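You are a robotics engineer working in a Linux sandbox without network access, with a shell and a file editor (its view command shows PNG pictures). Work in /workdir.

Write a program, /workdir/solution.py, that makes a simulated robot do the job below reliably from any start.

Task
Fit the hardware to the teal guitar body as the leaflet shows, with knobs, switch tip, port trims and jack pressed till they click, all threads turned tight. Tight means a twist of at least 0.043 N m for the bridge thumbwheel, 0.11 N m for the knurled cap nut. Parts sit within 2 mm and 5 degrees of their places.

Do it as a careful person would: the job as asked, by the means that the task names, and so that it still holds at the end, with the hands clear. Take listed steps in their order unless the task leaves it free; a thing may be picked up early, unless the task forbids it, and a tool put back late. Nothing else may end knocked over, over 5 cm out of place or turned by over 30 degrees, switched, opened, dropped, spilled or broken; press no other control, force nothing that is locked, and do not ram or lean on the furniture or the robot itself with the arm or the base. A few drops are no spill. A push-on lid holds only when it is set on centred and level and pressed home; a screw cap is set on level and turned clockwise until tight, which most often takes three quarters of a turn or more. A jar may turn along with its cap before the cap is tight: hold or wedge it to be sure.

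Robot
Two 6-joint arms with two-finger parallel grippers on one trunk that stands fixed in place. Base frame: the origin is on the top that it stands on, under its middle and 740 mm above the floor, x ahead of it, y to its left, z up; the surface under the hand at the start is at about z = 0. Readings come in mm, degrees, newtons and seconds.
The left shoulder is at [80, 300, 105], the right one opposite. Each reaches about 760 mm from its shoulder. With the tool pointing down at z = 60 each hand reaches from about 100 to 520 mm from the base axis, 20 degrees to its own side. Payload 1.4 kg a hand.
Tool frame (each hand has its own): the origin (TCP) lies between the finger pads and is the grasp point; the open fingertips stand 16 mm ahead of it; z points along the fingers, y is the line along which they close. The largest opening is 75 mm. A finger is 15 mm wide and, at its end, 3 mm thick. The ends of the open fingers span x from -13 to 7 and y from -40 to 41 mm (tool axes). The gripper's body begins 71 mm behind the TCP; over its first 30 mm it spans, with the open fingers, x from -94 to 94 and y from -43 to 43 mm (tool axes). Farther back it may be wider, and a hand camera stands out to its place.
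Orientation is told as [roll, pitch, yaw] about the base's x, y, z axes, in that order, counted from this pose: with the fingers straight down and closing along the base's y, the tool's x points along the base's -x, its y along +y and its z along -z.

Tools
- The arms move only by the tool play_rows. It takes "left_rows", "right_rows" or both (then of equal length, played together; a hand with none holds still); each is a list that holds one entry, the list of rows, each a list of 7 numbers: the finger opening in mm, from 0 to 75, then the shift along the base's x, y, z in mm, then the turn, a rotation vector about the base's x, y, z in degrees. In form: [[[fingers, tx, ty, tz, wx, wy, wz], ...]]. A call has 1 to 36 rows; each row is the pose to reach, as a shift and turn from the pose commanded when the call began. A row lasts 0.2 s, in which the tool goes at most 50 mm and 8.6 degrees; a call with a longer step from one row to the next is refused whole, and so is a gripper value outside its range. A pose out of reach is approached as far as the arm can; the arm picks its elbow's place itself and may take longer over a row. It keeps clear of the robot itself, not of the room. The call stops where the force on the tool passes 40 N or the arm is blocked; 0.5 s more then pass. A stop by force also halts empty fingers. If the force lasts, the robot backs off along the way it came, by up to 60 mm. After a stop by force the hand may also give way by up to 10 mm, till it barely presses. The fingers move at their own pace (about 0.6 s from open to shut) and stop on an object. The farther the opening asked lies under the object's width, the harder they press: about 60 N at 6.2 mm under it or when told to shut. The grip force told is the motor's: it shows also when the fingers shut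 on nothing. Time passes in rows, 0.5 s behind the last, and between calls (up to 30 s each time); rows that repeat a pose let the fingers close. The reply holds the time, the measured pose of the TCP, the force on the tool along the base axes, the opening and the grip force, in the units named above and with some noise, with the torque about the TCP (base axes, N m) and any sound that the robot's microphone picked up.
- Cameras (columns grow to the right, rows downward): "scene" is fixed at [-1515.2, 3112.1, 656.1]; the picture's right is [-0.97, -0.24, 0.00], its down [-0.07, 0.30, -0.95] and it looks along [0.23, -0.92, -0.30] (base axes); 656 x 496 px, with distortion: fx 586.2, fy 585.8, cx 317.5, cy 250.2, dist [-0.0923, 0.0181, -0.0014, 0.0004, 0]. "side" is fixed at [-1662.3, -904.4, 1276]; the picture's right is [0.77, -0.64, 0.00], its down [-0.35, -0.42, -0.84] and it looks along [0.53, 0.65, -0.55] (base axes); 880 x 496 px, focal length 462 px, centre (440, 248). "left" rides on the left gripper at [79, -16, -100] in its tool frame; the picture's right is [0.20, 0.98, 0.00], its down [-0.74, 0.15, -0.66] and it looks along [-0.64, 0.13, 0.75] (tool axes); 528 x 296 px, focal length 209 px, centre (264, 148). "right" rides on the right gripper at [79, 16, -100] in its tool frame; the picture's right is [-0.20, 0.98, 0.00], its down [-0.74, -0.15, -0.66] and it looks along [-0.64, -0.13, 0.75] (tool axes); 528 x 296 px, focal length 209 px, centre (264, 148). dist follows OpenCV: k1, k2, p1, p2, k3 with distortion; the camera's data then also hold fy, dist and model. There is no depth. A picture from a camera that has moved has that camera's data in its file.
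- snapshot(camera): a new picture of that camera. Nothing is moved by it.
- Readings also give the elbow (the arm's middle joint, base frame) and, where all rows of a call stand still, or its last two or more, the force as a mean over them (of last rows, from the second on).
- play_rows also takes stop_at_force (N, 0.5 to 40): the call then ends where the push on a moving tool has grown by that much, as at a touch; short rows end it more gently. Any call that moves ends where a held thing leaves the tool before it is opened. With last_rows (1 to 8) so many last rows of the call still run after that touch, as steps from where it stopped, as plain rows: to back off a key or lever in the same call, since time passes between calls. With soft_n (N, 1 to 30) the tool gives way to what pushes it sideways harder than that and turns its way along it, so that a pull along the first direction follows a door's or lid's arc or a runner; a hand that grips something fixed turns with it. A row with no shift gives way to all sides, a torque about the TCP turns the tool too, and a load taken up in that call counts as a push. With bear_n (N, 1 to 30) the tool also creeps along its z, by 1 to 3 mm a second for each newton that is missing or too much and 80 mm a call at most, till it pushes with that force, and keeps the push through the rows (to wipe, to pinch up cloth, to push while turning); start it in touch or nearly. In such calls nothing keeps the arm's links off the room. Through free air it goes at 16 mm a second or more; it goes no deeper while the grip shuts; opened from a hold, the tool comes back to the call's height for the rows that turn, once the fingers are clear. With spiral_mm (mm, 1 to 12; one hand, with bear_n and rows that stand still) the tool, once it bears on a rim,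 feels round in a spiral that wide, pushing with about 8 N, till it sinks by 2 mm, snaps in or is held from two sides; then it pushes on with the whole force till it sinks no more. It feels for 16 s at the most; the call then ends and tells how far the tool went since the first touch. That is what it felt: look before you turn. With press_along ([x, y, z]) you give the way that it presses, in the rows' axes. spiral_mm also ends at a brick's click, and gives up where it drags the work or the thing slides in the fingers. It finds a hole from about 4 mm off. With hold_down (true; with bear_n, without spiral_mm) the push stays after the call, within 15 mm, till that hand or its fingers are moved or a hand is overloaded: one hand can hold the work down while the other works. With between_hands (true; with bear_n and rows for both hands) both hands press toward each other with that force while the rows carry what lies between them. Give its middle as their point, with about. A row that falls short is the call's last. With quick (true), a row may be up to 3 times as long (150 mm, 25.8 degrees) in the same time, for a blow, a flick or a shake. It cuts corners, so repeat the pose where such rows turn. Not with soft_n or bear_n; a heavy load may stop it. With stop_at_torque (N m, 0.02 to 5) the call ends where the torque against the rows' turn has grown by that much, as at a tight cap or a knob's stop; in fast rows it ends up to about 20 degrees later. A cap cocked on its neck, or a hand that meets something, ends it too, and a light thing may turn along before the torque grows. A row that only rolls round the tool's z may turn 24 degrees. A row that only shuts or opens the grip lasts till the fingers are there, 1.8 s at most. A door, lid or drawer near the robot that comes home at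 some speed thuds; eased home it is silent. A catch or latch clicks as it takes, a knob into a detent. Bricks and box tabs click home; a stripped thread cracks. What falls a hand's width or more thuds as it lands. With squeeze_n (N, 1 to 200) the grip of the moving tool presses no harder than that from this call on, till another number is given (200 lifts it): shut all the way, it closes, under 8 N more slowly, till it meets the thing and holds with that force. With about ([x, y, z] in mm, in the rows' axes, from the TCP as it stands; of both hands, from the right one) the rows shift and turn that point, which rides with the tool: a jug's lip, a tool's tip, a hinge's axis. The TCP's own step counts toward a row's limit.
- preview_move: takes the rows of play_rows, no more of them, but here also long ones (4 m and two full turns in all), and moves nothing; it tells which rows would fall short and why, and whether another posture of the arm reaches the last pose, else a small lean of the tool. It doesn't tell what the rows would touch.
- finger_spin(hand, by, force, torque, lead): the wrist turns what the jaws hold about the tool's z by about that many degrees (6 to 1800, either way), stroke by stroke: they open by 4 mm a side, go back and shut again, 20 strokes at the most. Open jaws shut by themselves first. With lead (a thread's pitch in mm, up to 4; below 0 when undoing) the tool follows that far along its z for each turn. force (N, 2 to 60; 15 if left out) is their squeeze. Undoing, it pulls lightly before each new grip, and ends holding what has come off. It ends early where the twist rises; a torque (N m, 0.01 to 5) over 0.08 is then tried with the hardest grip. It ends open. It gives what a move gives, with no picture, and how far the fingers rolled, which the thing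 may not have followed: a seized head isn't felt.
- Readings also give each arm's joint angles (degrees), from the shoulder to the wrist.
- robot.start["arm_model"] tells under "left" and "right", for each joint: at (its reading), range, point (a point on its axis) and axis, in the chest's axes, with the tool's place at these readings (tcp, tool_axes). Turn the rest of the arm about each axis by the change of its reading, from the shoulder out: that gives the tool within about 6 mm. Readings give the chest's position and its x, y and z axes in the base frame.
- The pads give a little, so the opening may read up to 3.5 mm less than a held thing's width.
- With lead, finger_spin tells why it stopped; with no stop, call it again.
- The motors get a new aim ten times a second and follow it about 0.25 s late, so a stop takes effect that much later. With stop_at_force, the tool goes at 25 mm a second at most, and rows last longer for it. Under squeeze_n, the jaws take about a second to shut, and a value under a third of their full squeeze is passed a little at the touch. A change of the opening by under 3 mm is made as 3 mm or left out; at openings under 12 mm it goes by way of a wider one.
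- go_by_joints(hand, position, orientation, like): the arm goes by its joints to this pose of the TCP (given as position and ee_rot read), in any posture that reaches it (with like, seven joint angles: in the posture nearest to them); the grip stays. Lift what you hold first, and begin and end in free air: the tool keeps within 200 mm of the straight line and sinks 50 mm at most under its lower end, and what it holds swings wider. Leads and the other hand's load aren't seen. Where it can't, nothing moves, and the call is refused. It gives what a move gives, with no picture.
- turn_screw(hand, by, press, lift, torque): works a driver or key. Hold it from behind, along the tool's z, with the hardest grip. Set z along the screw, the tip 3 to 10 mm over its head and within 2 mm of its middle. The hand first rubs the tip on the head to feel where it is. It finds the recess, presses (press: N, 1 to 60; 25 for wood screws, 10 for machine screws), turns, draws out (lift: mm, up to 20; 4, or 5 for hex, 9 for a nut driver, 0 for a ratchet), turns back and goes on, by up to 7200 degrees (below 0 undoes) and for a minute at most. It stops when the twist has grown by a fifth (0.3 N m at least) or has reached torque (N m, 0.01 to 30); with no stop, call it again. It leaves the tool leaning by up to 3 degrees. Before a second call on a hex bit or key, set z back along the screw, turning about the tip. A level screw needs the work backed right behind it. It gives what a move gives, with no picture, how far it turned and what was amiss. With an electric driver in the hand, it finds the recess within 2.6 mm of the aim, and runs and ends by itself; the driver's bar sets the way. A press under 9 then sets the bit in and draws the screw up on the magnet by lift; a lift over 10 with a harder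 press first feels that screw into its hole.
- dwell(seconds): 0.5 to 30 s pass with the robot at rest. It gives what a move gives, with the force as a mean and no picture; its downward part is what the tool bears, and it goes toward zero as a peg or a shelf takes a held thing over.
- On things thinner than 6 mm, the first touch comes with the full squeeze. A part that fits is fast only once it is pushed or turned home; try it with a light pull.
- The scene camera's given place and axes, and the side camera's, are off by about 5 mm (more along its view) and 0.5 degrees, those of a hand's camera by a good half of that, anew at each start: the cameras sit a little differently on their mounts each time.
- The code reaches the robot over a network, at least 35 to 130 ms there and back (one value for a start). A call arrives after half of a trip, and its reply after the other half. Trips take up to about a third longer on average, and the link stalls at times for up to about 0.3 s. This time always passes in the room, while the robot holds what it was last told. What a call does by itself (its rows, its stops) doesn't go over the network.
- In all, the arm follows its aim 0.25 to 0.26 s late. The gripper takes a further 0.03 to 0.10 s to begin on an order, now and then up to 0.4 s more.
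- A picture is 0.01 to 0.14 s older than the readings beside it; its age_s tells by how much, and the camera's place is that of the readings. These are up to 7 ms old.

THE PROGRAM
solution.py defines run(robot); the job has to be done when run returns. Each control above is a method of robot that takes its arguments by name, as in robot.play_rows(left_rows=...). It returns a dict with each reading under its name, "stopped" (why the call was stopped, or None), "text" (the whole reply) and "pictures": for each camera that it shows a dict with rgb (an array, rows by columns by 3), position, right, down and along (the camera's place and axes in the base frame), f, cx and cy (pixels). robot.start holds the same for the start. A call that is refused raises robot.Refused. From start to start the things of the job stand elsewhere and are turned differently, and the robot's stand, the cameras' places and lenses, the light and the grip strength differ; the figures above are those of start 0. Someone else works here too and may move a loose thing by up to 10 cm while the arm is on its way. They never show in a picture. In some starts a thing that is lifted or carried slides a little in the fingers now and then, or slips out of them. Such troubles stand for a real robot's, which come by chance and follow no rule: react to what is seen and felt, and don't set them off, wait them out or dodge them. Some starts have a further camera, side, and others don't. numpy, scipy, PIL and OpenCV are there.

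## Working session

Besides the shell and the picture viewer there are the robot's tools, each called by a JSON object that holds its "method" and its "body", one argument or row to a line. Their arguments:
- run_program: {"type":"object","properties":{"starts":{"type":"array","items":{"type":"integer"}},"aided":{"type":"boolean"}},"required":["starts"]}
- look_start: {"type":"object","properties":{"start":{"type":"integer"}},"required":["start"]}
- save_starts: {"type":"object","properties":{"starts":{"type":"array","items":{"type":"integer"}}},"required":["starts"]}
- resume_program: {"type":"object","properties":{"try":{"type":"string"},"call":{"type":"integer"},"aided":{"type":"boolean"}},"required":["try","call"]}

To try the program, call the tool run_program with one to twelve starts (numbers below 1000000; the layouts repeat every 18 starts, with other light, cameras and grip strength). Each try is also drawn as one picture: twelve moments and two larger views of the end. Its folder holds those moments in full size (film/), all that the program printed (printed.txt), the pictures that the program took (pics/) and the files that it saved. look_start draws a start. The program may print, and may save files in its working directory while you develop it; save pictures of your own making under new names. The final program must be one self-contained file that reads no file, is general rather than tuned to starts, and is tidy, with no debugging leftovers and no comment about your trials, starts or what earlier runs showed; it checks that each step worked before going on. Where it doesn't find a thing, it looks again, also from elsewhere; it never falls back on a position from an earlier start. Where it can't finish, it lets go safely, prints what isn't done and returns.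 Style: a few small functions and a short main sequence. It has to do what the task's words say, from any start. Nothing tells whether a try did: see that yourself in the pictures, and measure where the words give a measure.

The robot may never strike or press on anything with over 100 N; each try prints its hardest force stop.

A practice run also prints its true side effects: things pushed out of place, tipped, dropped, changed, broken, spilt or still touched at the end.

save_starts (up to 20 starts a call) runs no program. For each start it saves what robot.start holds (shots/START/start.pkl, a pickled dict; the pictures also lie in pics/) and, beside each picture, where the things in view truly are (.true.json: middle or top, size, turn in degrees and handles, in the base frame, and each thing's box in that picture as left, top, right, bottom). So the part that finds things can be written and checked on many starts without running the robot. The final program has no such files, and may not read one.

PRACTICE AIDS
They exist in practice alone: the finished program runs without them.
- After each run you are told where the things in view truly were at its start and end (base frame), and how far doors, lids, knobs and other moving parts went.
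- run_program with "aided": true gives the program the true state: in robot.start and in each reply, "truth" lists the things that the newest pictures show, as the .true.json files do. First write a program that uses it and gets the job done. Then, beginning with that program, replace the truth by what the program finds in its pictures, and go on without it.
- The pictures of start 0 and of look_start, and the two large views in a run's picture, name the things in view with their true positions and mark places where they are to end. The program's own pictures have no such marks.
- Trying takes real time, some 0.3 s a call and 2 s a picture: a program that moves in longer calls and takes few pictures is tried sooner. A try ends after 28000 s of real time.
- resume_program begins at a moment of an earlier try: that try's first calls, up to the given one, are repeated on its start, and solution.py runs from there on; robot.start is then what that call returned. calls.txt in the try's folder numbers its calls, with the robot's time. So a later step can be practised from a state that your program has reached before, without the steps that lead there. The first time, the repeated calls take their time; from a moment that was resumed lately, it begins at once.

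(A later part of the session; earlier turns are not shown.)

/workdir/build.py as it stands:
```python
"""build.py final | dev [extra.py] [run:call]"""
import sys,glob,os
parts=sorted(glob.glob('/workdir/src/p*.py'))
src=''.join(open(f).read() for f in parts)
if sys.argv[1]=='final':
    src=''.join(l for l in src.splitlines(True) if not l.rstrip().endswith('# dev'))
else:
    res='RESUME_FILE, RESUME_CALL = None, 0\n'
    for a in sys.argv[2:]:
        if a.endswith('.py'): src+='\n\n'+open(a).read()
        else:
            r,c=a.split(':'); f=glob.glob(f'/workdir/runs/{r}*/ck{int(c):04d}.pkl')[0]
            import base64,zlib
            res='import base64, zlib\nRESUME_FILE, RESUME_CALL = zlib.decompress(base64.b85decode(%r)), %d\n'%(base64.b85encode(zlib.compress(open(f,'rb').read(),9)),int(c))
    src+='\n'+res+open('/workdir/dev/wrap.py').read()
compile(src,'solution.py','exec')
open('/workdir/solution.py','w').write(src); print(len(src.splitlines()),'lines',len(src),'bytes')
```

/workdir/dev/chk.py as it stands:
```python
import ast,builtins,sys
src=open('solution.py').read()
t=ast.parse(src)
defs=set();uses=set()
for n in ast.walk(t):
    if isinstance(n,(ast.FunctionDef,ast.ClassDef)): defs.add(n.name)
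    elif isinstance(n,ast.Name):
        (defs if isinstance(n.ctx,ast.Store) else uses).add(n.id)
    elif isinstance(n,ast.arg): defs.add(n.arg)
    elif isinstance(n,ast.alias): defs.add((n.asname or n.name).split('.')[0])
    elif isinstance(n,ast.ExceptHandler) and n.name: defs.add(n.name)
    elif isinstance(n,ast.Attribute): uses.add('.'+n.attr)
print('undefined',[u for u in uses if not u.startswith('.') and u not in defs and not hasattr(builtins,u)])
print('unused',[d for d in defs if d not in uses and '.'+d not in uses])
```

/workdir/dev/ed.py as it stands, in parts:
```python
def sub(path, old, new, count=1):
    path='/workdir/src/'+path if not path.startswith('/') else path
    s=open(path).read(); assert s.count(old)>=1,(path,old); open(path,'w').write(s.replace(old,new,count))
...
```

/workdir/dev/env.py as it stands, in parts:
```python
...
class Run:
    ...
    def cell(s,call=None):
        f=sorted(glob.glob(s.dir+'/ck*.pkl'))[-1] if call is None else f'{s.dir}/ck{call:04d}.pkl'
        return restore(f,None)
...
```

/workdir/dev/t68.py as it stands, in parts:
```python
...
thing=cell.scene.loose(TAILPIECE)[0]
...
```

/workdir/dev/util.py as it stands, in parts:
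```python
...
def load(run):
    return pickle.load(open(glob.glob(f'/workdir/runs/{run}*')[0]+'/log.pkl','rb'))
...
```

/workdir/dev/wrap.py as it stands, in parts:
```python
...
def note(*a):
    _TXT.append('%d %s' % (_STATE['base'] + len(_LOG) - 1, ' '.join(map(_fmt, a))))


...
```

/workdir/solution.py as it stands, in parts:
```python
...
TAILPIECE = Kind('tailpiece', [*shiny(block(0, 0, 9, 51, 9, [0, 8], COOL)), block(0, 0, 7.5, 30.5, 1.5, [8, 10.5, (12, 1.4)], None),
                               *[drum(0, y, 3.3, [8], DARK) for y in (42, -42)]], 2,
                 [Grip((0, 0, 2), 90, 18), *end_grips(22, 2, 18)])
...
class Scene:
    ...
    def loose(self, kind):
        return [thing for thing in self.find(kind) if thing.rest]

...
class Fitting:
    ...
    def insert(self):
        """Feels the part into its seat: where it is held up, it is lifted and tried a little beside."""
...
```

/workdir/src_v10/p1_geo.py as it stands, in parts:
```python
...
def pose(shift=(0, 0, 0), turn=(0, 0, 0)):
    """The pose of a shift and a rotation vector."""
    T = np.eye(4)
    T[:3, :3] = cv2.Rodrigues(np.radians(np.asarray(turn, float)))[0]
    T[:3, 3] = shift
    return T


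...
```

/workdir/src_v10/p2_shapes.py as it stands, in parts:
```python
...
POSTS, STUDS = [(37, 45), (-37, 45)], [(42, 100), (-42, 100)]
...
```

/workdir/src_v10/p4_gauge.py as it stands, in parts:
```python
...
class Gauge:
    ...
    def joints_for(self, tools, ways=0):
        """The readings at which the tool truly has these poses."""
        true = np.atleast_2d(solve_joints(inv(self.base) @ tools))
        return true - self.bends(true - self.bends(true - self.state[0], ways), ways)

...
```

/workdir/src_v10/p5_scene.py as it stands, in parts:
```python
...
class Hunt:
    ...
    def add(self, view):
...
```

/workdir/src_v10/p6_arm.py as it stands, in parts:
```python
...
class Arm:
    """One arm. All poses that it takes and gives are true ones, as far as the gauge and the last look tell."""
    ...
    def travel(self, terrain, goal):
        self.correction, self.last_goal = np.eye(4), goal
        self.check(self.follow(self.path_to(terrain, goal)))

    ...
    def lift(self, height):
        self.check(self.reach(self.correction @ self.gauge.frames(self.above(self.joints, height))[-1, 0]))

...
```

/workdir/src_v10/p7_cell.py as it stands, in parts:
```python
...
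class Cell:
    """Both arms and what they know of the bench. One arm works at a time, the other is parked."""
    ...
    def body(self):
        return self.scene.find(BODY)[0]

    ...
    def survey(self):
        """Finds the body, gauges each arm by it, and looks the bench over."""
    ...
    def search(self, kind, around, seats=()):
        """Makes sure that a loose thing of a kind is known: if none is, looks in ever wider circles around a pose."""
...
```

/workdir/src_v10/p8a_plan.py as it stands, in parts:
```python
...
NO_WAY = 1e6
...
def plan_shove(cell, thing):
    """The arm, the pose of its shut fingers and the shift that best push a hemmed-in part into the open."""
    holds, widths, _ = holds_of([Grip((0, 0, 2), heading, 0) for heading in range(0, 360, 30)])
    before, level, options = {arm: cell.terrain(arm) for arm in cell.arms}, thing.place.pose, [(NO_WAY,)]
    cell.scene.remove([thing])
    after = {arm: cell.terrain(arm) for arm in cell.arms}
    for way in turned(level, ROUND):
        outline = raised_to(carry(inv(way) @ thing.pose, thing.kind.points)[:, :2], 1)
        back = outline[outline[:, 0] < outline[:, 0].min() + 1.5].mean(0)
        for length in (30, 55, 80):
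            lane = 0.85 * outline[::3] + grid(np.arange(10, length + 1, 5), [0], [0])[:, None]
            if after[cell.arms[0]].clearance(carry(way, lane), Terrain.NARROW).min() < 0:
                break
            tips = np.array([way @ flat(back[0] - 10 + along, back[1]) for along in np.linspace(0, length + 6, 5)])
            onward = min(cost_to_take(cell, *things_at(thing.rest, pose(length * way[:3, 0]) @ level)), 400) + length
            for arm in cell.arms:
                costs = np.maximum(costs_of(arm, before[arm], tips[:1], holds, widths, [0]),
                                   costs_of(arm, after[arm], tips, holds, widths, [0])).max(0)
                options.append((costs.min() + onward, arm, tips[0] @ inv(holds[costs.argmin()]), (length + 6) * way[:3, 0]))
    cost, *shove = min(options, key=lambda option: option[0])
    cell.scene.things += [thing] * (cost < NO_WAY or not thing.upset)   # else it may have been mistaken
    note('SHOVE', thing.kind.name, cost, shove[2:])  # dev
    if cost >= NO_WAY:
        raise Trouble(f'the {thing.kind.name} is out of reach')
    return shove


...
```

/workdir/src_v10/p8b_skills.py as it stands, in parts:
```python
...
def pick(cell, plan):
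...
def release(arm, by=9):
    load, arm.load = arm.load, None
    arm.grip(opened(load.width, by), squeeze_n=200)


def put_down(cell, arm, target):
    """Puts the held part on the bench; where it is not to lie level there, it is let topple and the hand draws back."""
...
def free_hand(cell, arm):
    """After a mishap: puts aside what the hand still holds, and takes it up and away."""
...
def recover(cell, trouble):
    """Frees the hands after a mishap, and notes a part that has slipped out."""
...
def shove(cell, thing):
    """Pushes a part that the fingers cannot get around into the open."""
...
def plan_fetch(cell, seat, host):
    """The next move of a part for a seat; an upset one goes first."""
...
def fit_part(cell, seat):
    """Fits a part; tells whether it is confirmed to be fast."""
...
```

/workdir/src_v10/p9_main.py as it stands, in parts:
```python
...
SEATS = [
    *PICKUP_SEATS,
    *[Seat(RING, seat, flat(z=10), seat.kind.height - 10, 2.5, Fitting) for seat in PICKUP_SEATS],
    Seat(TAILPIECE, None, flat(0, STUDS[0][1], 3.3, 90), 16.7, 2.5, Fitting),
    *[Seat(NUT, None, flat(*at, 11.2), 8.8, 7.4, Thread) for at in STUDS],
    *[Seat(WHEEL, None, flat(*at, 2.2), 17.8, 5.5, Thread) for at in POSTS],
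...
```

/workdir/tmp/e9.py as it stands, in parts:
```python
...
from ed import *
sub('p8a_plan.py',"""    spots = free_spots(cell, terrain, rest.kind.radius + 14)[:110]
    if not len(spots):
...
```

```bash
cd /workdir && python3 - <<'E'
import sys; sys.path.insert(0,'dev')
from ed import *
sub('p8a_plan.py','''    cell.scene.things += [thing] * (cost < NO_WAY or not thing.upset)   # else it may have been mistaken
''','''    if cost < NO_WAY or not thing.upset:   # else it may have been mistaken
        cell.scene.things.append(thing)
''')
E
python3 build.py final && cp solution.py final_v11.py && diff final_v10.py final_v11.py; python3 dev/chk.py
cat > dev/t96.py <<'E'
import sys; sys.path.insert(0,'/workdir/dev')
from env import *
R=Run('037_start144'); cell=R.cell(89)
t=cell.scene.loose(TAILPIECE)[0]; n=len(cell.scene.things)
a,tool,sh=plan_shove(cell,t); print('shove',a.name,sh,len(cell.scene.things)==n,t in cell.scene.things)
E
timeout 40 python3 dev/t96.py; grep -n "\] \* \|\] \*= \|) \* (" solution.py | grep -v "np\.\|@" | cut -c1-170 | head -20
for d in runs/02[3-9]* runs/03[0-4]*; do [ -f $d/log.txt ] && echo -n "${d#runs/}:$(tail -1 $d/log.txt | cut -d' ' -f1,4) "; done; echo; for d in runs/040*; do echo -n "$(basename $d) $(stat -c %y $d/film.png | cut -c12-19) "; done
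```

```text
2496 lines 123739 bytes
1837c1837,1838
<     cell.scene.things += [thing] * (cost < NO_WAY or not thing.upset)   # else it may have been mistaken
---
>     if cost < NO_WAY or not thing.upset:   # else it may have been mistaken
>         cell.scene.things.append(thing)
undefined []
unused ['_', '__post_init__', '__init__']
shove left [18.36 30.97  0.  ] True True
489:            bare = ((norm(odd[..., 1:] * (1, 0.8)) < 0.075) & (odd[..., 0] < 0.2) & (odd[..., 0] > -0.4)
546:        line = pixels[:, None] + steps[:, None] * normals[:, None]
547:        aside = 0.6 * normals[:, None, ::-1] * (1, -1)
556:        return steps[5:-5][best[1]] + between.clip(-0.3, 0.3), clear[best] * (score[best] > 0)
614:    scores = (clear * view.shows(at)).mean(1) * (1 - 0.1 * (norm(shifts) / reach) ** 2)
646:                      [-0.07, -0.02, 0, 0, -0.04, -0.04], [0] * 6, [0] * 6, [0, 0, 0, 0, -0.4, 0], [0] * 6])
648:                       [0.04, 0.03, 0.02, 0.02, 0.05, 0.04], [0.3] * 6, [0.3] * 6,
685:        bends = swings[:, :, None] * bend_causes(joints, ways)[:, None]
935:            for turn in (0, 180)[:(overlap > 0.5) * (1 + (rest.turns == 1))]:
1160:        fresh.sort(key=lambda guess: -guess[0] * guess[3])
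1445:        box = grid(*[(-45, 45)] * 3)
1526:            fresh[best] *= 0.2
1543:            view = self.look_at(arm, (self.unseen + 0.1) * (SURVEY_CELLS[:, 0] > 150) + 20 * teal)
1583:            self.sweep(arm, near(self.body.pose, 680) * (0.2 + 0.8 * (SURVEY_CELLS[:, 1] * arm.side > 0)), 5)
1605:            self.scene.things += [hunt.best] * self.scene.lacking(kind)
1674:    around = spots[:, None] + around[norm(around) < 1.1] * radius
1746:    barred, puts = NO_WAY * (extras >= OFF_CENTRE) * (not onward), {}
2364:            tight = (tight + 1) * (self.turned > 0.7 * turns and bool(stopped or arm.moment[2] - free > torque))
023_start54:117 217 024_start54:152 218 025_start54:133 127 026_start55:1572 3974 026_start56:1578 3871 026_start57:1814 4564 026_start58:1621 4148 026_start59:1741 4058 026_start60:1380 3541 026_start61:1531 3927 026_start62:1450 3682 026_start63:1671 3996 026_start64:1381 3797 026_start65:1430 3614 026_start90:1480 3890 027_start73:1210 2586 027_start74:1834 3295 027_start75:1214 2620 027_start76:816 1408 027_start77:1334 3181 027_start78:1817 3954 027_start79:1525 3695 027_start80:1172 2408 028_start74:1077 2869 028_start77:1987 5272 028_start78:1345 4298 028_start80:937 2485 029_start102:1922 5075 029_start103:1604 5159 029_start104:1565 4531 029_start105:2269 6151 029_start106:1381 4488 029_start107:1772 5278 029_start108:1516 4862 029_start109:1935 5363 029_start110:1591 4837 029_start111:1413 4408 029_start112:1595 4589 029_start113:2455 7336 030_start108:136 514 031_start109:732 2989 032_start114:1353 2841 032_start115:1589 3221 032_start116:1448 3005 032_start117:1439 2891 032_start118:1458 2980 032_start119:6407 7651 032_start120:1467 3028 032_start121:1481 3286 032_start122:1924 3608 032_start123:1507 3245 032_start124:1419 2908 032_start125:1608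 3343 033_start114:293 529 033_start115:420 652 033_start116:305 547 033_start117:400 672 033_start118:561 755 033_start119:561 823 033_start120:261 496 033_start121:298 592 033_start122:294 477 033_start123:304 586 034_start126:1505 2340 034_start127:314 591 034_start128:1688 2531 034_start129:1407 2137 034_start130:1539 2432 034_start131:1519 2368 034_start132:1393 2141 034_start133:1496 2345 034_start134:1483 2223 034_start135:1504 2246 034_start136:1475 2384 034_start137:1511 2275 
040_start151 00:00:00 040_start152 00:00:00 040_start153 00:00:00 040_start154 00:00:00 040_start155 00:00:00 040_start156 00:00:00 040_start157 00:00:00 040_start158 00:00:00 040_start159 00:00:00 040_start160 00:00:00 040_start161 00:00:00 040_start162 00:00:00 
```

```bash
cd /workdir && cat > dev/x12.py <<'E'
_play = Arm.play


def _capped(self, *a, **k):
    if len(_LOG) > 250 or _time.time() - _T0 > 480: raise KeyError('call cap')
    return _play(self, *a, **k)


Arm.play = _capped


def trial(robot):
    cell = Cell(robot)
    cell.survey()
    seat = [s for s in SEATS if s.kind is TAILPIECE][0]
    try:
        shove(cell, cell.scene.loose(TAILPIECE)[0])
        print('shoved')
    except Trouble as t:
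        print('shove trouble', t)
        recover(cell, t)
    try:
        for _ in range(4):
            cell.search(TAILPIECE, cell.body.pose)
            plan = plan_fetch(cell, seat, cell.body)
            try:
                pick(cell, plan)
                if plan.direct: break
                put_down(cell, plan.arm, plan.target)
            except Trouble as t:
                recover(cell, t)
        arm = plan.arm
        shift = cell.body.pose[:3, :3] @ (0, 0.74 * (POSTS[0][1] - STUDS[0][1]), 22)
        cell.travel(arm, arm.gauge.joints_for(pose(shift) @ plan.target @ inv(arm.load.hold))[0])
        where = arm.part
        release(arm, 20)
        arm.lift(40)
        cell.fallen.add(TAILPIECE)
        note('DROP', where[:3, 3])
        cell.search(TAILPIECE, where, [seat.offset])
        print('confirmed' if fit_part(cell, seat) else 'unconfirmed')
    except Trouble as t:
        print('FAILED', t)
    for arm in cell.arms: free_hand(cell, arm)
E
python3 build.py dev dev/x12.py
```

```text
2685 lines 133078 bytes
```

{"method": "run_program", "body": {
  "starts": [155,137,130,133],
  "aided": true
}}

```text
start 155: the program ran to its end; ended at 396 s after 219 calls; force stops 0; side effects: none; picture: runs/041_start155/film.png
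truly, at the start (base frame, mm): open black pickup middle [142.0, -584.0, 12.0], turned 3.0 degrees; covered silver pickup middle [407.0, -580.0, 12.0], turned -81.0 degrees; pickup ring middle [415.0, -817.0, 4.0], turned -41.0 degrees; pickup ring middle [339.0, -648.0, 4.0], turned 90.0 degrees; gold bridge middle [239.0, 34.0, 6.0], turned 150.0 degrees; silver tailpiece middle [350.0, 47.0, 6.0], turned 91.0 degrees; control panel middle [375.0, 168.0, 18.0], turned -82.0 degrees; black knob middle [533.0, 143.0, 9.0], turned -151.0 degrees; black knob middle [454.0, -1.0, 9.0], turned -108.0 degrees; black knob middle [114.0, -104.0, 9.0], turned -54.0 degrees; black knob middle [516.0, -61.0, 9.0], turned -31.0 degrees; bridge thumbwheel middle [265.0, -705.0, 23.0], turned -90.0 degrees; knurled cap nut middle [345.0, -705.0, 27.0], turned -90.0 degrees; bridge thumbwheel middle [305.0, -705.0, 23.0], turned -90.0 degrees; knurled cap nut middle [385.0, -705.0, 27.0], turned -90.0 degrees; jack socket middle [334.0, -539.0, 10.0], turned -32.0 degrees
truly, at the end (base frame, mm): open black pickup middle [142.0, -584.0, 12.0], turned 3.0 degrees; covered silver pickup middle [407.0, -580.0, 12.0], turned -81.0 degrees; pickup ring middle [415.0, -817.0, 4.0], turned -41.0 degrees; pickup ring middle [339.0, -648.0, 4.0], turned 90.0 degrees; gold bridge middle [239.0, 34.0, 6.0], turned 150.0 degrees; silver tailpiece middle [351.0, -188.0, 47.0], turned 90.0 degrees; control panel middle [317.0, 217.0, 18.0], turned -80.0 degrees; black knob middle [533.0, 143.0, 9.0], turned -151.0 degrees; black knob middle [454.0, -1.0, 9.0], turned -108.0 degrees; black knob middle [114.0, -104.0, 9.0], turned -54.0 degrees; black knob middle [516.0, -61.0, 9.0],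 turned -31.0 degrees; bridge thumbwheel middle [265.0, -705.0, 23.0], turned -90.0 degrees; knurled cap nut middle [345.0, -705.0, 27.0], turned -90.0 degrees; bridge thumbwheel middle [305.0, -705.0, 23.0], turned -90.0 degrees; knurled cap nut middle [385.0, -705.0, 27.0], turned -90.0 degrees; jack socket middle [334.0, -539.0, 10.0], turned -32.0 degrees
shoved
confirmed

start 137: the program ran to its end; ended at 387 s after 227 calls; force stops 0; side effects: none; picture: runs/041_start137/film.png
truly, at the start (base frame, mm): open black pickup middle [142.0, -584.0, 12.0], turned 3.0 degrees; covered silver pickup middle [407.0, -580.0, 12.0], turned -81.0 degrees; pickup ring middle [415.0, -817.0, 4.0], turned -41.0 degrees; pickup ring middle [339.0, -648.0, 4.0], turned 90.0 degrees; gold bridge middle [239.0, 34.0, 6.0], turned 150.0 degrees; silver tailpiece middle [350.0, 47.0, 6.0], turned 91.0 degrees; control panel middle [375.0, 168.0, 18.0], turned -82.0 degrees; black knob middle [533.0, 143.0, 9.0], turned -151.0 degrees; black knob middle [516.0, -61.0, 9.0], turned -31.0 degrees; jack socket middle [334.0, -539.0, 10.0], turned -32.0 degrees; large port trim middle [387.0, -68.0, 8.0], turned -14.0 degrees; small port trim middle [517.0, 67.0, 8.0], turned 56.0 degrees; teal guitar body middle [358.0, -299.0, 29.0], turned -90.0 degrees; hardware leaflet middle [647.0, -322.0, 133.0], turned -90.0 degrees; peg board middle [365.0, -705.0, 13.0], turned -90.0 degrees
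truly, at the end (base frame, mm): open black pickup middle [142.0, -584.0, 12.0], turned 3.0 degrees; covered silver pickup middle [407.0, -580.0, 12.0], turned -81.0 degrees; pickup ring middle [415.0, -817.0, 4.0], turned -41.0 degrees; pickup ring middle [339.0, -648.0, 4.0], turned 90.0 degrees; gold bridge middle [239.0, 34.0, 6.0], turned 150.0 degrees; silver tailpiece middle [352.0, -188.0, 47.0], turned 90.0 degrees; control panel middle [373.0, 175.0, 18.0], turned -83.0 degrees; black knob middle [454.0, -1.0, 9.0], turned -108.0 degrees; black knob middle [114.0, -104.0, 9.0], turned -54.0 degrees; black knob middle [516.0, -61.0, 9.0], turned -31.0 degrees; small port trim middle [106.0, -7.0, 8.0], turned 164.0 degrees; large port trim middle [387.0, -68.0, 8.0], turned -14.0 degrees; small port trim middle [517.0, 67.0, 8.0], turned 56.0 degrees; teal guitar body middle [358.0, -299.0, 29.0], turned -90.0 degrees; hardware leaflet middle [647.0, -322.0, 133.0], turned -90.0 degrees
shoved
confirmed

start 130: the program ran to its end; ended at 345 s after 145 calls; force stops 0; side effects: none; picture: runs/041_start130/film.png
truly, at the start (base frame, mm): open black pickup middle [126.0, 13.0, 12.0], turned 39.0 degrees; covered silver pickup middle [419.0, -82.0, 12.0], turned -20.0 degrees; pickup ring middle [334.0, -302.0, 4.0], turned 64.0 degrees; pickup ring middle [564.0, -87.0, 4.0], turned -49.0 degrees; gold bridge middle [291.0, 486.0, 6.0], turned -60.0 degrees; silver tailpiece middle [322.0, 593.0, 6.0], turned -85.0 degrees; control panel middle [383.0, 758.0, 18.0], turned 28.0 degrees; black knob middle [463.0, 601.0, 9.0], turned -67.0 degrees; black knob middle [123.0, 553.0, 9.0], turned 37.0 degrees; black knob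 middle [427.0, 497.0, 9.0], turned 108.0 degrees; black knob middle [508.0, 450.0, 9.0], turned -48.0 degrees; knurled cap nut middle [362.0, -181.0, 27.0], turned -84.0 degrees; amber switch tip middle [401.0, -177.0, 29.0], turned -84.0 degrees; jack socket middle [423.0, -269.0, 10.0], turned -16.0 degrees; small port trim middle [182.0, 461.0, 8.0], turned -27.0 degrees; large port trim middle [555.0, 616.0, 8.0], turned -101.0 degrees
truly, at the end (base frame, mm): open black pickup middle [126.0, 13.0, 12.0], turned 39.0 degrees; covered silver pickup middle [419.0, -82.0, 12.0], turned -20.0 degrees; pickup ring middle [334.0, -302.0, 4.0], turned 64.0 degrees; pickup ring middle [564.0, -87.0, 4.0], turned -49.0 degrees; silver tailpiece middle [322.0, 622.0, 6.0], turned -101.0 degrees; control panel middle [383.0, 758.0, 18.0], turned 28.0 degrees; knurled cap nut middle [362.0, -181.0, 27.0], turned -84.0 degrees; amber switch tip middle [401.0, -177.0, 29.0], turned -84.0 degrees; jack socket middle [423.0, -269.0, 10.0], turned -16.0 degrees; teal guitar body middle [358.0, 201.0, 29.0], turned -90.0 degrees; peg board middle [342.0, -183.0, 13.0], turned -84.0 degrees
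shoved
Traceback (most recent call last):
  File "solution.py", line 2679, in run
    (globals().get('trial') or _run)(robot)
    ~~~~~~~~~~~~~~~~~~~~~~~~~~~~~~~~^^^^^^^
  File "solution.py", line 2569, in trial
    cell.travel(arm, arm.gauge.joints_for(pose(shift) @ plan.target @ inv(arm.load.hold))[0])
                                                                          ^^^^^^^^^^^^^
AttributeError: 'NoneType' object has no attribute 'hold'

start 133: the program ran to its end; ended at 376 s after 207 calls; force stops 0; side effects: none; picture: runs/041_start133/film.png
truly, at the start (base frame, mm): open black pickup middle [446.0, 18.0, 12.0], turned 89.0 degrees; covered silver pickup middle [601.0, -97.0, 12.0], turned -70.0 degrees; pickup ring middle [300.0, -225.0, 4.0], turned 8.0 degrees; pickup ring middle [127.0, 57.0, 4.0], turned 80.0 degrees; gold bridge middle [177.0, 517.0, 6.0], turned 77.0 degrees; silver tailpiece middle [532.0, 643.0, 6.0], turned 29.0 degrees; control panel middle [383.0, 575.0, 18.0], turned 40.0 degrees; black knob middle [368.0, 715.0, 9.0], turned -11.0 degrees; black knob middle [100.0, 551.0, 9.0], turned 12.0 degrees; black knob middle [406.0, 707.0, 9.0], turned -85.0 degrees; black knob middle [527.0, 548.0, 9.0], turned -169.0 degrees; bridge thumbwheel middle [272.0, -102.0, 23.0], turned -85.0 degrees; knurled cap nut middle [352.0, -95.0, 27.0], turned -85.0 degrees; bridge thumbwheel middle [312.0, -98.0, 23.0], turned -85.0 degrees; knurled cap nut middle [392.0, -91.0, 27.0], turned -85.0 degrees; amber switch tip middle [432.0, -88.0, 29.0], turned -85.0 degrees
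truly, at the end (base frame, mm): open black pickup middle [446.0, 18.0, 12.0], turned 89.0 degrees; covered silver pickup middle [601.0, -97.0, 12.0], turned -70.0 degrees; pickup ring middle [300.0, -225.0, 4.0], turned 8.0 degrees; pickup ring middle [127.0, 57.0, 4.0], turned 80.0 degrees; gold bridge middle [177.0, 517.0, 6.0], turned 77.0 degrees; silver tailpiece middle [352.0, 412.0, 47.0], turned 90.0 degrees; control panel middle [383.0, 575.0, 18.0], turned 40.0 degrees; black knob middle [368.0, 715.0, 9.0], turned -11.0 degrees; black knob middle [100.0, 551.0, 9.0], turned 12.0 degrees; black knob middle [406.0, 707.0, 9.0], turned -85.0 degrees; bridge thumbwheel middle [272.0, -102.0, 23.0], turned -85.0 degrees; knurled cap nut middle [352.0, -95.0, 27.0], turned -85.0 degrees; bridge thumbwheel middle [312.0, -98.0, 23.0], turned -85.0 degrees; knurled cap nut middle [392.0, -91.0, 27.0], turned -85.0 degrees; jack socket middle [254.0, 14.0, 10.0], turned 121.0 degrees; small port trim middle [256.0, 859.0, 8.0], turned 109.0 degrees
shoved
confirmed
```

```bash
cd /workdir && cp final_v11.py solution.py && for s in 155 137 130 133; do echo == $s; grep "DROP\|Mishap\|HUNT\|PLAN\|SHOVE\|INSPECT\|Error\|END" runs/041_start$s/log.txt | cut -c1-170; done
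python3 - <<'E'
import cv2,glob,os,numpy as np
ims=[]
for s in range(151,163):
    if s==155: continue
    fs=sorted(glob.glob(f'runs/040_start{s}/pics/*_left.png')+glob.glob(f'runs/040_start{s}/pics/*_right.png'),key=lambda f:int(os.path.basename(f).split('_')[0]))
    im=cv2.imread(fs[-1]); cv2.putText(im,str(s),(6,24),0,0.8,(255,0,255),2); ims.append(im)
ims+=[ims[0]*0]
cv2.imwrite('tmp/v.png',np.vstack([np.hstack(ims[k:k+3]) for k in range(0,12,3)]))
E
```

```text
== 155
82 SHOVE tailpiece 30.0 ([-18.3 31.0 -0.00])
124 HUNT tailpiece 8 0.29 [595.9 -120.5 12.0] 180.0 180.0 True
128 PLAN tailpiece right 12.6 True 7.00 7.00 [346.1 62.4 0.03] 31 0.00 0.00
140 DROP [354.9 -228.8 64.0]
146 HUNT tailpiece 2 0.85 [353.1 -223.2 50.0] 180.0 180.0 True
146 PLAN tailpiece right 803.5 False 47.0 61.0 [353.1 -223.2 50.0] 31 180.0 72.0
153 PRINT Mishap: the tailpiece lies the other way up.
154 PLAN tailpiece right 10.0 False 0.00 0.00 [340.8 -220.1 37.9] 31 0.00 0.00
156 PRINT Mishap: the tailpiece is gone.
162 HUNT tailpiece 2 0.83 [355.1 -222.3 38.0] 0.00 0.00 True
162 PLAN tailpiece right 10.0 False 0.00 0.00 [355.1 -222.3 38.0] 31 0.00 0.00
179 PLAN tailpiece right 4.45 True 0.00 0.00 [167.1 107.0 0.00] 31 0.00 0.00
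219 INSPECT tailpiece 0.59 201 0.17 [-0.59 -0.22 -0.53 -1.30 -0.65 0.25]
219 END real 280 cpu 71
== 137
81 SHOVE tailpiece 30.0 ([-18.3 31.0 0.00])
124 HUNT tailpiece 8 0.25 [553.4 -473.0 12.0] 180.0 180.0 True
136 PLAN tailpiece right 13.4 True 7.00 7.00 [346.0 63.1 0.02] 31 0.00 0.00
149 DROP [357.2 -229.3 62.4]
153 HUNT tailpiece 1 0.62 [356.6 -227.2 38.0] 0.00 0.00 True
153 PLAN tailpiece right 10.0 False 0.00 0.00 [356.6 -227.2 38.0] 31 0.00 0.00
169 PLAN tailpiece right 4.31 True 0.00 0.00 [168.1 107.3 0.00] 31 0.00 0.00
227 INSPECT tailpiece 0.71 208 0.28 [-0.32 -0.08 -0.24 -1.35 -0.40 -0.16]
227 END real 277 cpu 65
== 130
70 SHOVE tailpiece 30.0 ([-3.20 35.9 0.00])
104 HUNT tailpiece 8 0.48 [262.6 267.9 50.0] 180.0 180.0 True
104 PLAN tailpiece right 804.0 False 47.0 61.0 [262.6 267.9 50.0] 31 180.0 72.0
112 PRINT Mishap: the tailpiece lies the other way up.
113 PLAN tailpiece left 10.0 False 0.00 0.00 [249.9 250.5 38.0] 31 0.00 0.00
124 PRINT Mishap: the fingers did not close well on the tailpiece.
143 HUNT tailpiece 8 0.45 [552.1 123.8 0.00] 0.00 0.00 False
143 PLAN tailpiece left 1000000.1 True 0.00 0.00 [552.1 123.8 0.00] 31 0.00 0.00
144 PRINT Mishap: the left arm fell short.
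144 PLAN tailpiece left 1000000.1 True 0.00 0.00 [552.1 123.8 0.00] 31 0.00 0.00
145 PRINT Mishap: the left arm fell short.
AttributeError: 'NoneType' object has no attribute 'hold'
145 END real 247 cpu 77
== 133
68 SHOVE tailpiece 285.1 ([-82.7 23.6 0.00])
107 HUNT tailpiece 8 0.27 [263.8 337.0 53.2] 156.7 180.0 True
107 PLAN tailpiece left 179.6 False 28.0 28.0 [479.8 663.3 0.00] 31 0.00 0.00
124 PLAN tailpiece left 0.21 True 0.00 0.00 [241.7 612.5 0.00] 31 0.00 0.00
136 DROP [345.0 371.4 64.8]
140 HUNT tailpiece 1 0.61 [346.0 371.5 38.0] 0.00 0.00 True
140 PLAN tailpiece left 10.0 False 0.00 0.00 [346.0 371.5 38.0] 31 0.00 0.00
159 PLAN tailpiece left 0.21 True 0.00 0.00 [238.0 611.7 0.00] 31 0.00 0.00
207 INSPECT tailpiece 0.74 184 0.73 [-0.46 0.09 0.49 1.17 0.06 -0.57]
207 END real 253 cpu 55
```

View /workdir/tmp/v.png

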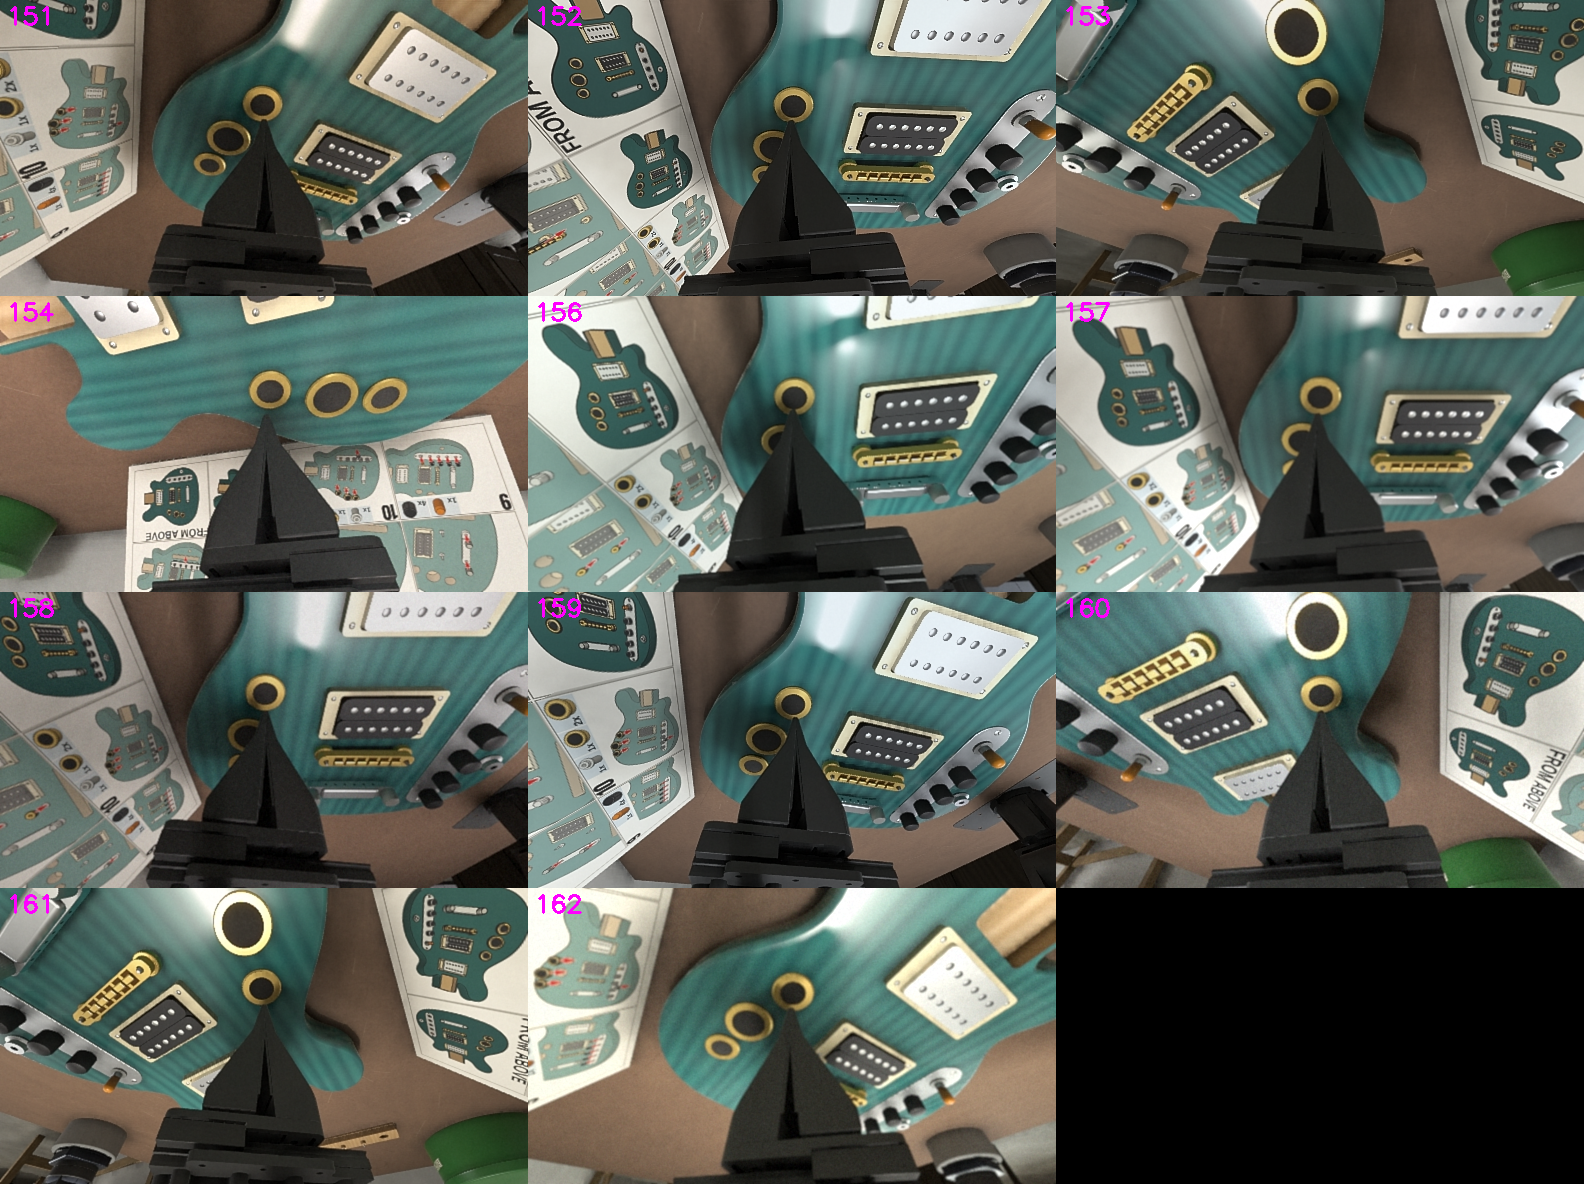

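```bash
cd /workdir && cmp solution.py final_v11.py && echo same && python3 -c "import ast;ast.parse(open('solution.py').read());print('parses')" && python3 dev/chk.py; diff final_v10.py solution.py; wc -l solution.py; grep -n "open(\|truth\|pickle\|imwrite" solution.py | head
```

```text
same
parses
undefined []
unused ['__init__', '__post_init__', '_']
1837c1837,1838
<     cell.scene.things += [thing] * (cost < NO_WAY or not thing.upset)   # else it may have been mistaken
---
>     if cost < NO_WAY or not thing.upset:   # else it may have been mistaken
>         cell.scene.things.append(thing)
2496 solution.py
```

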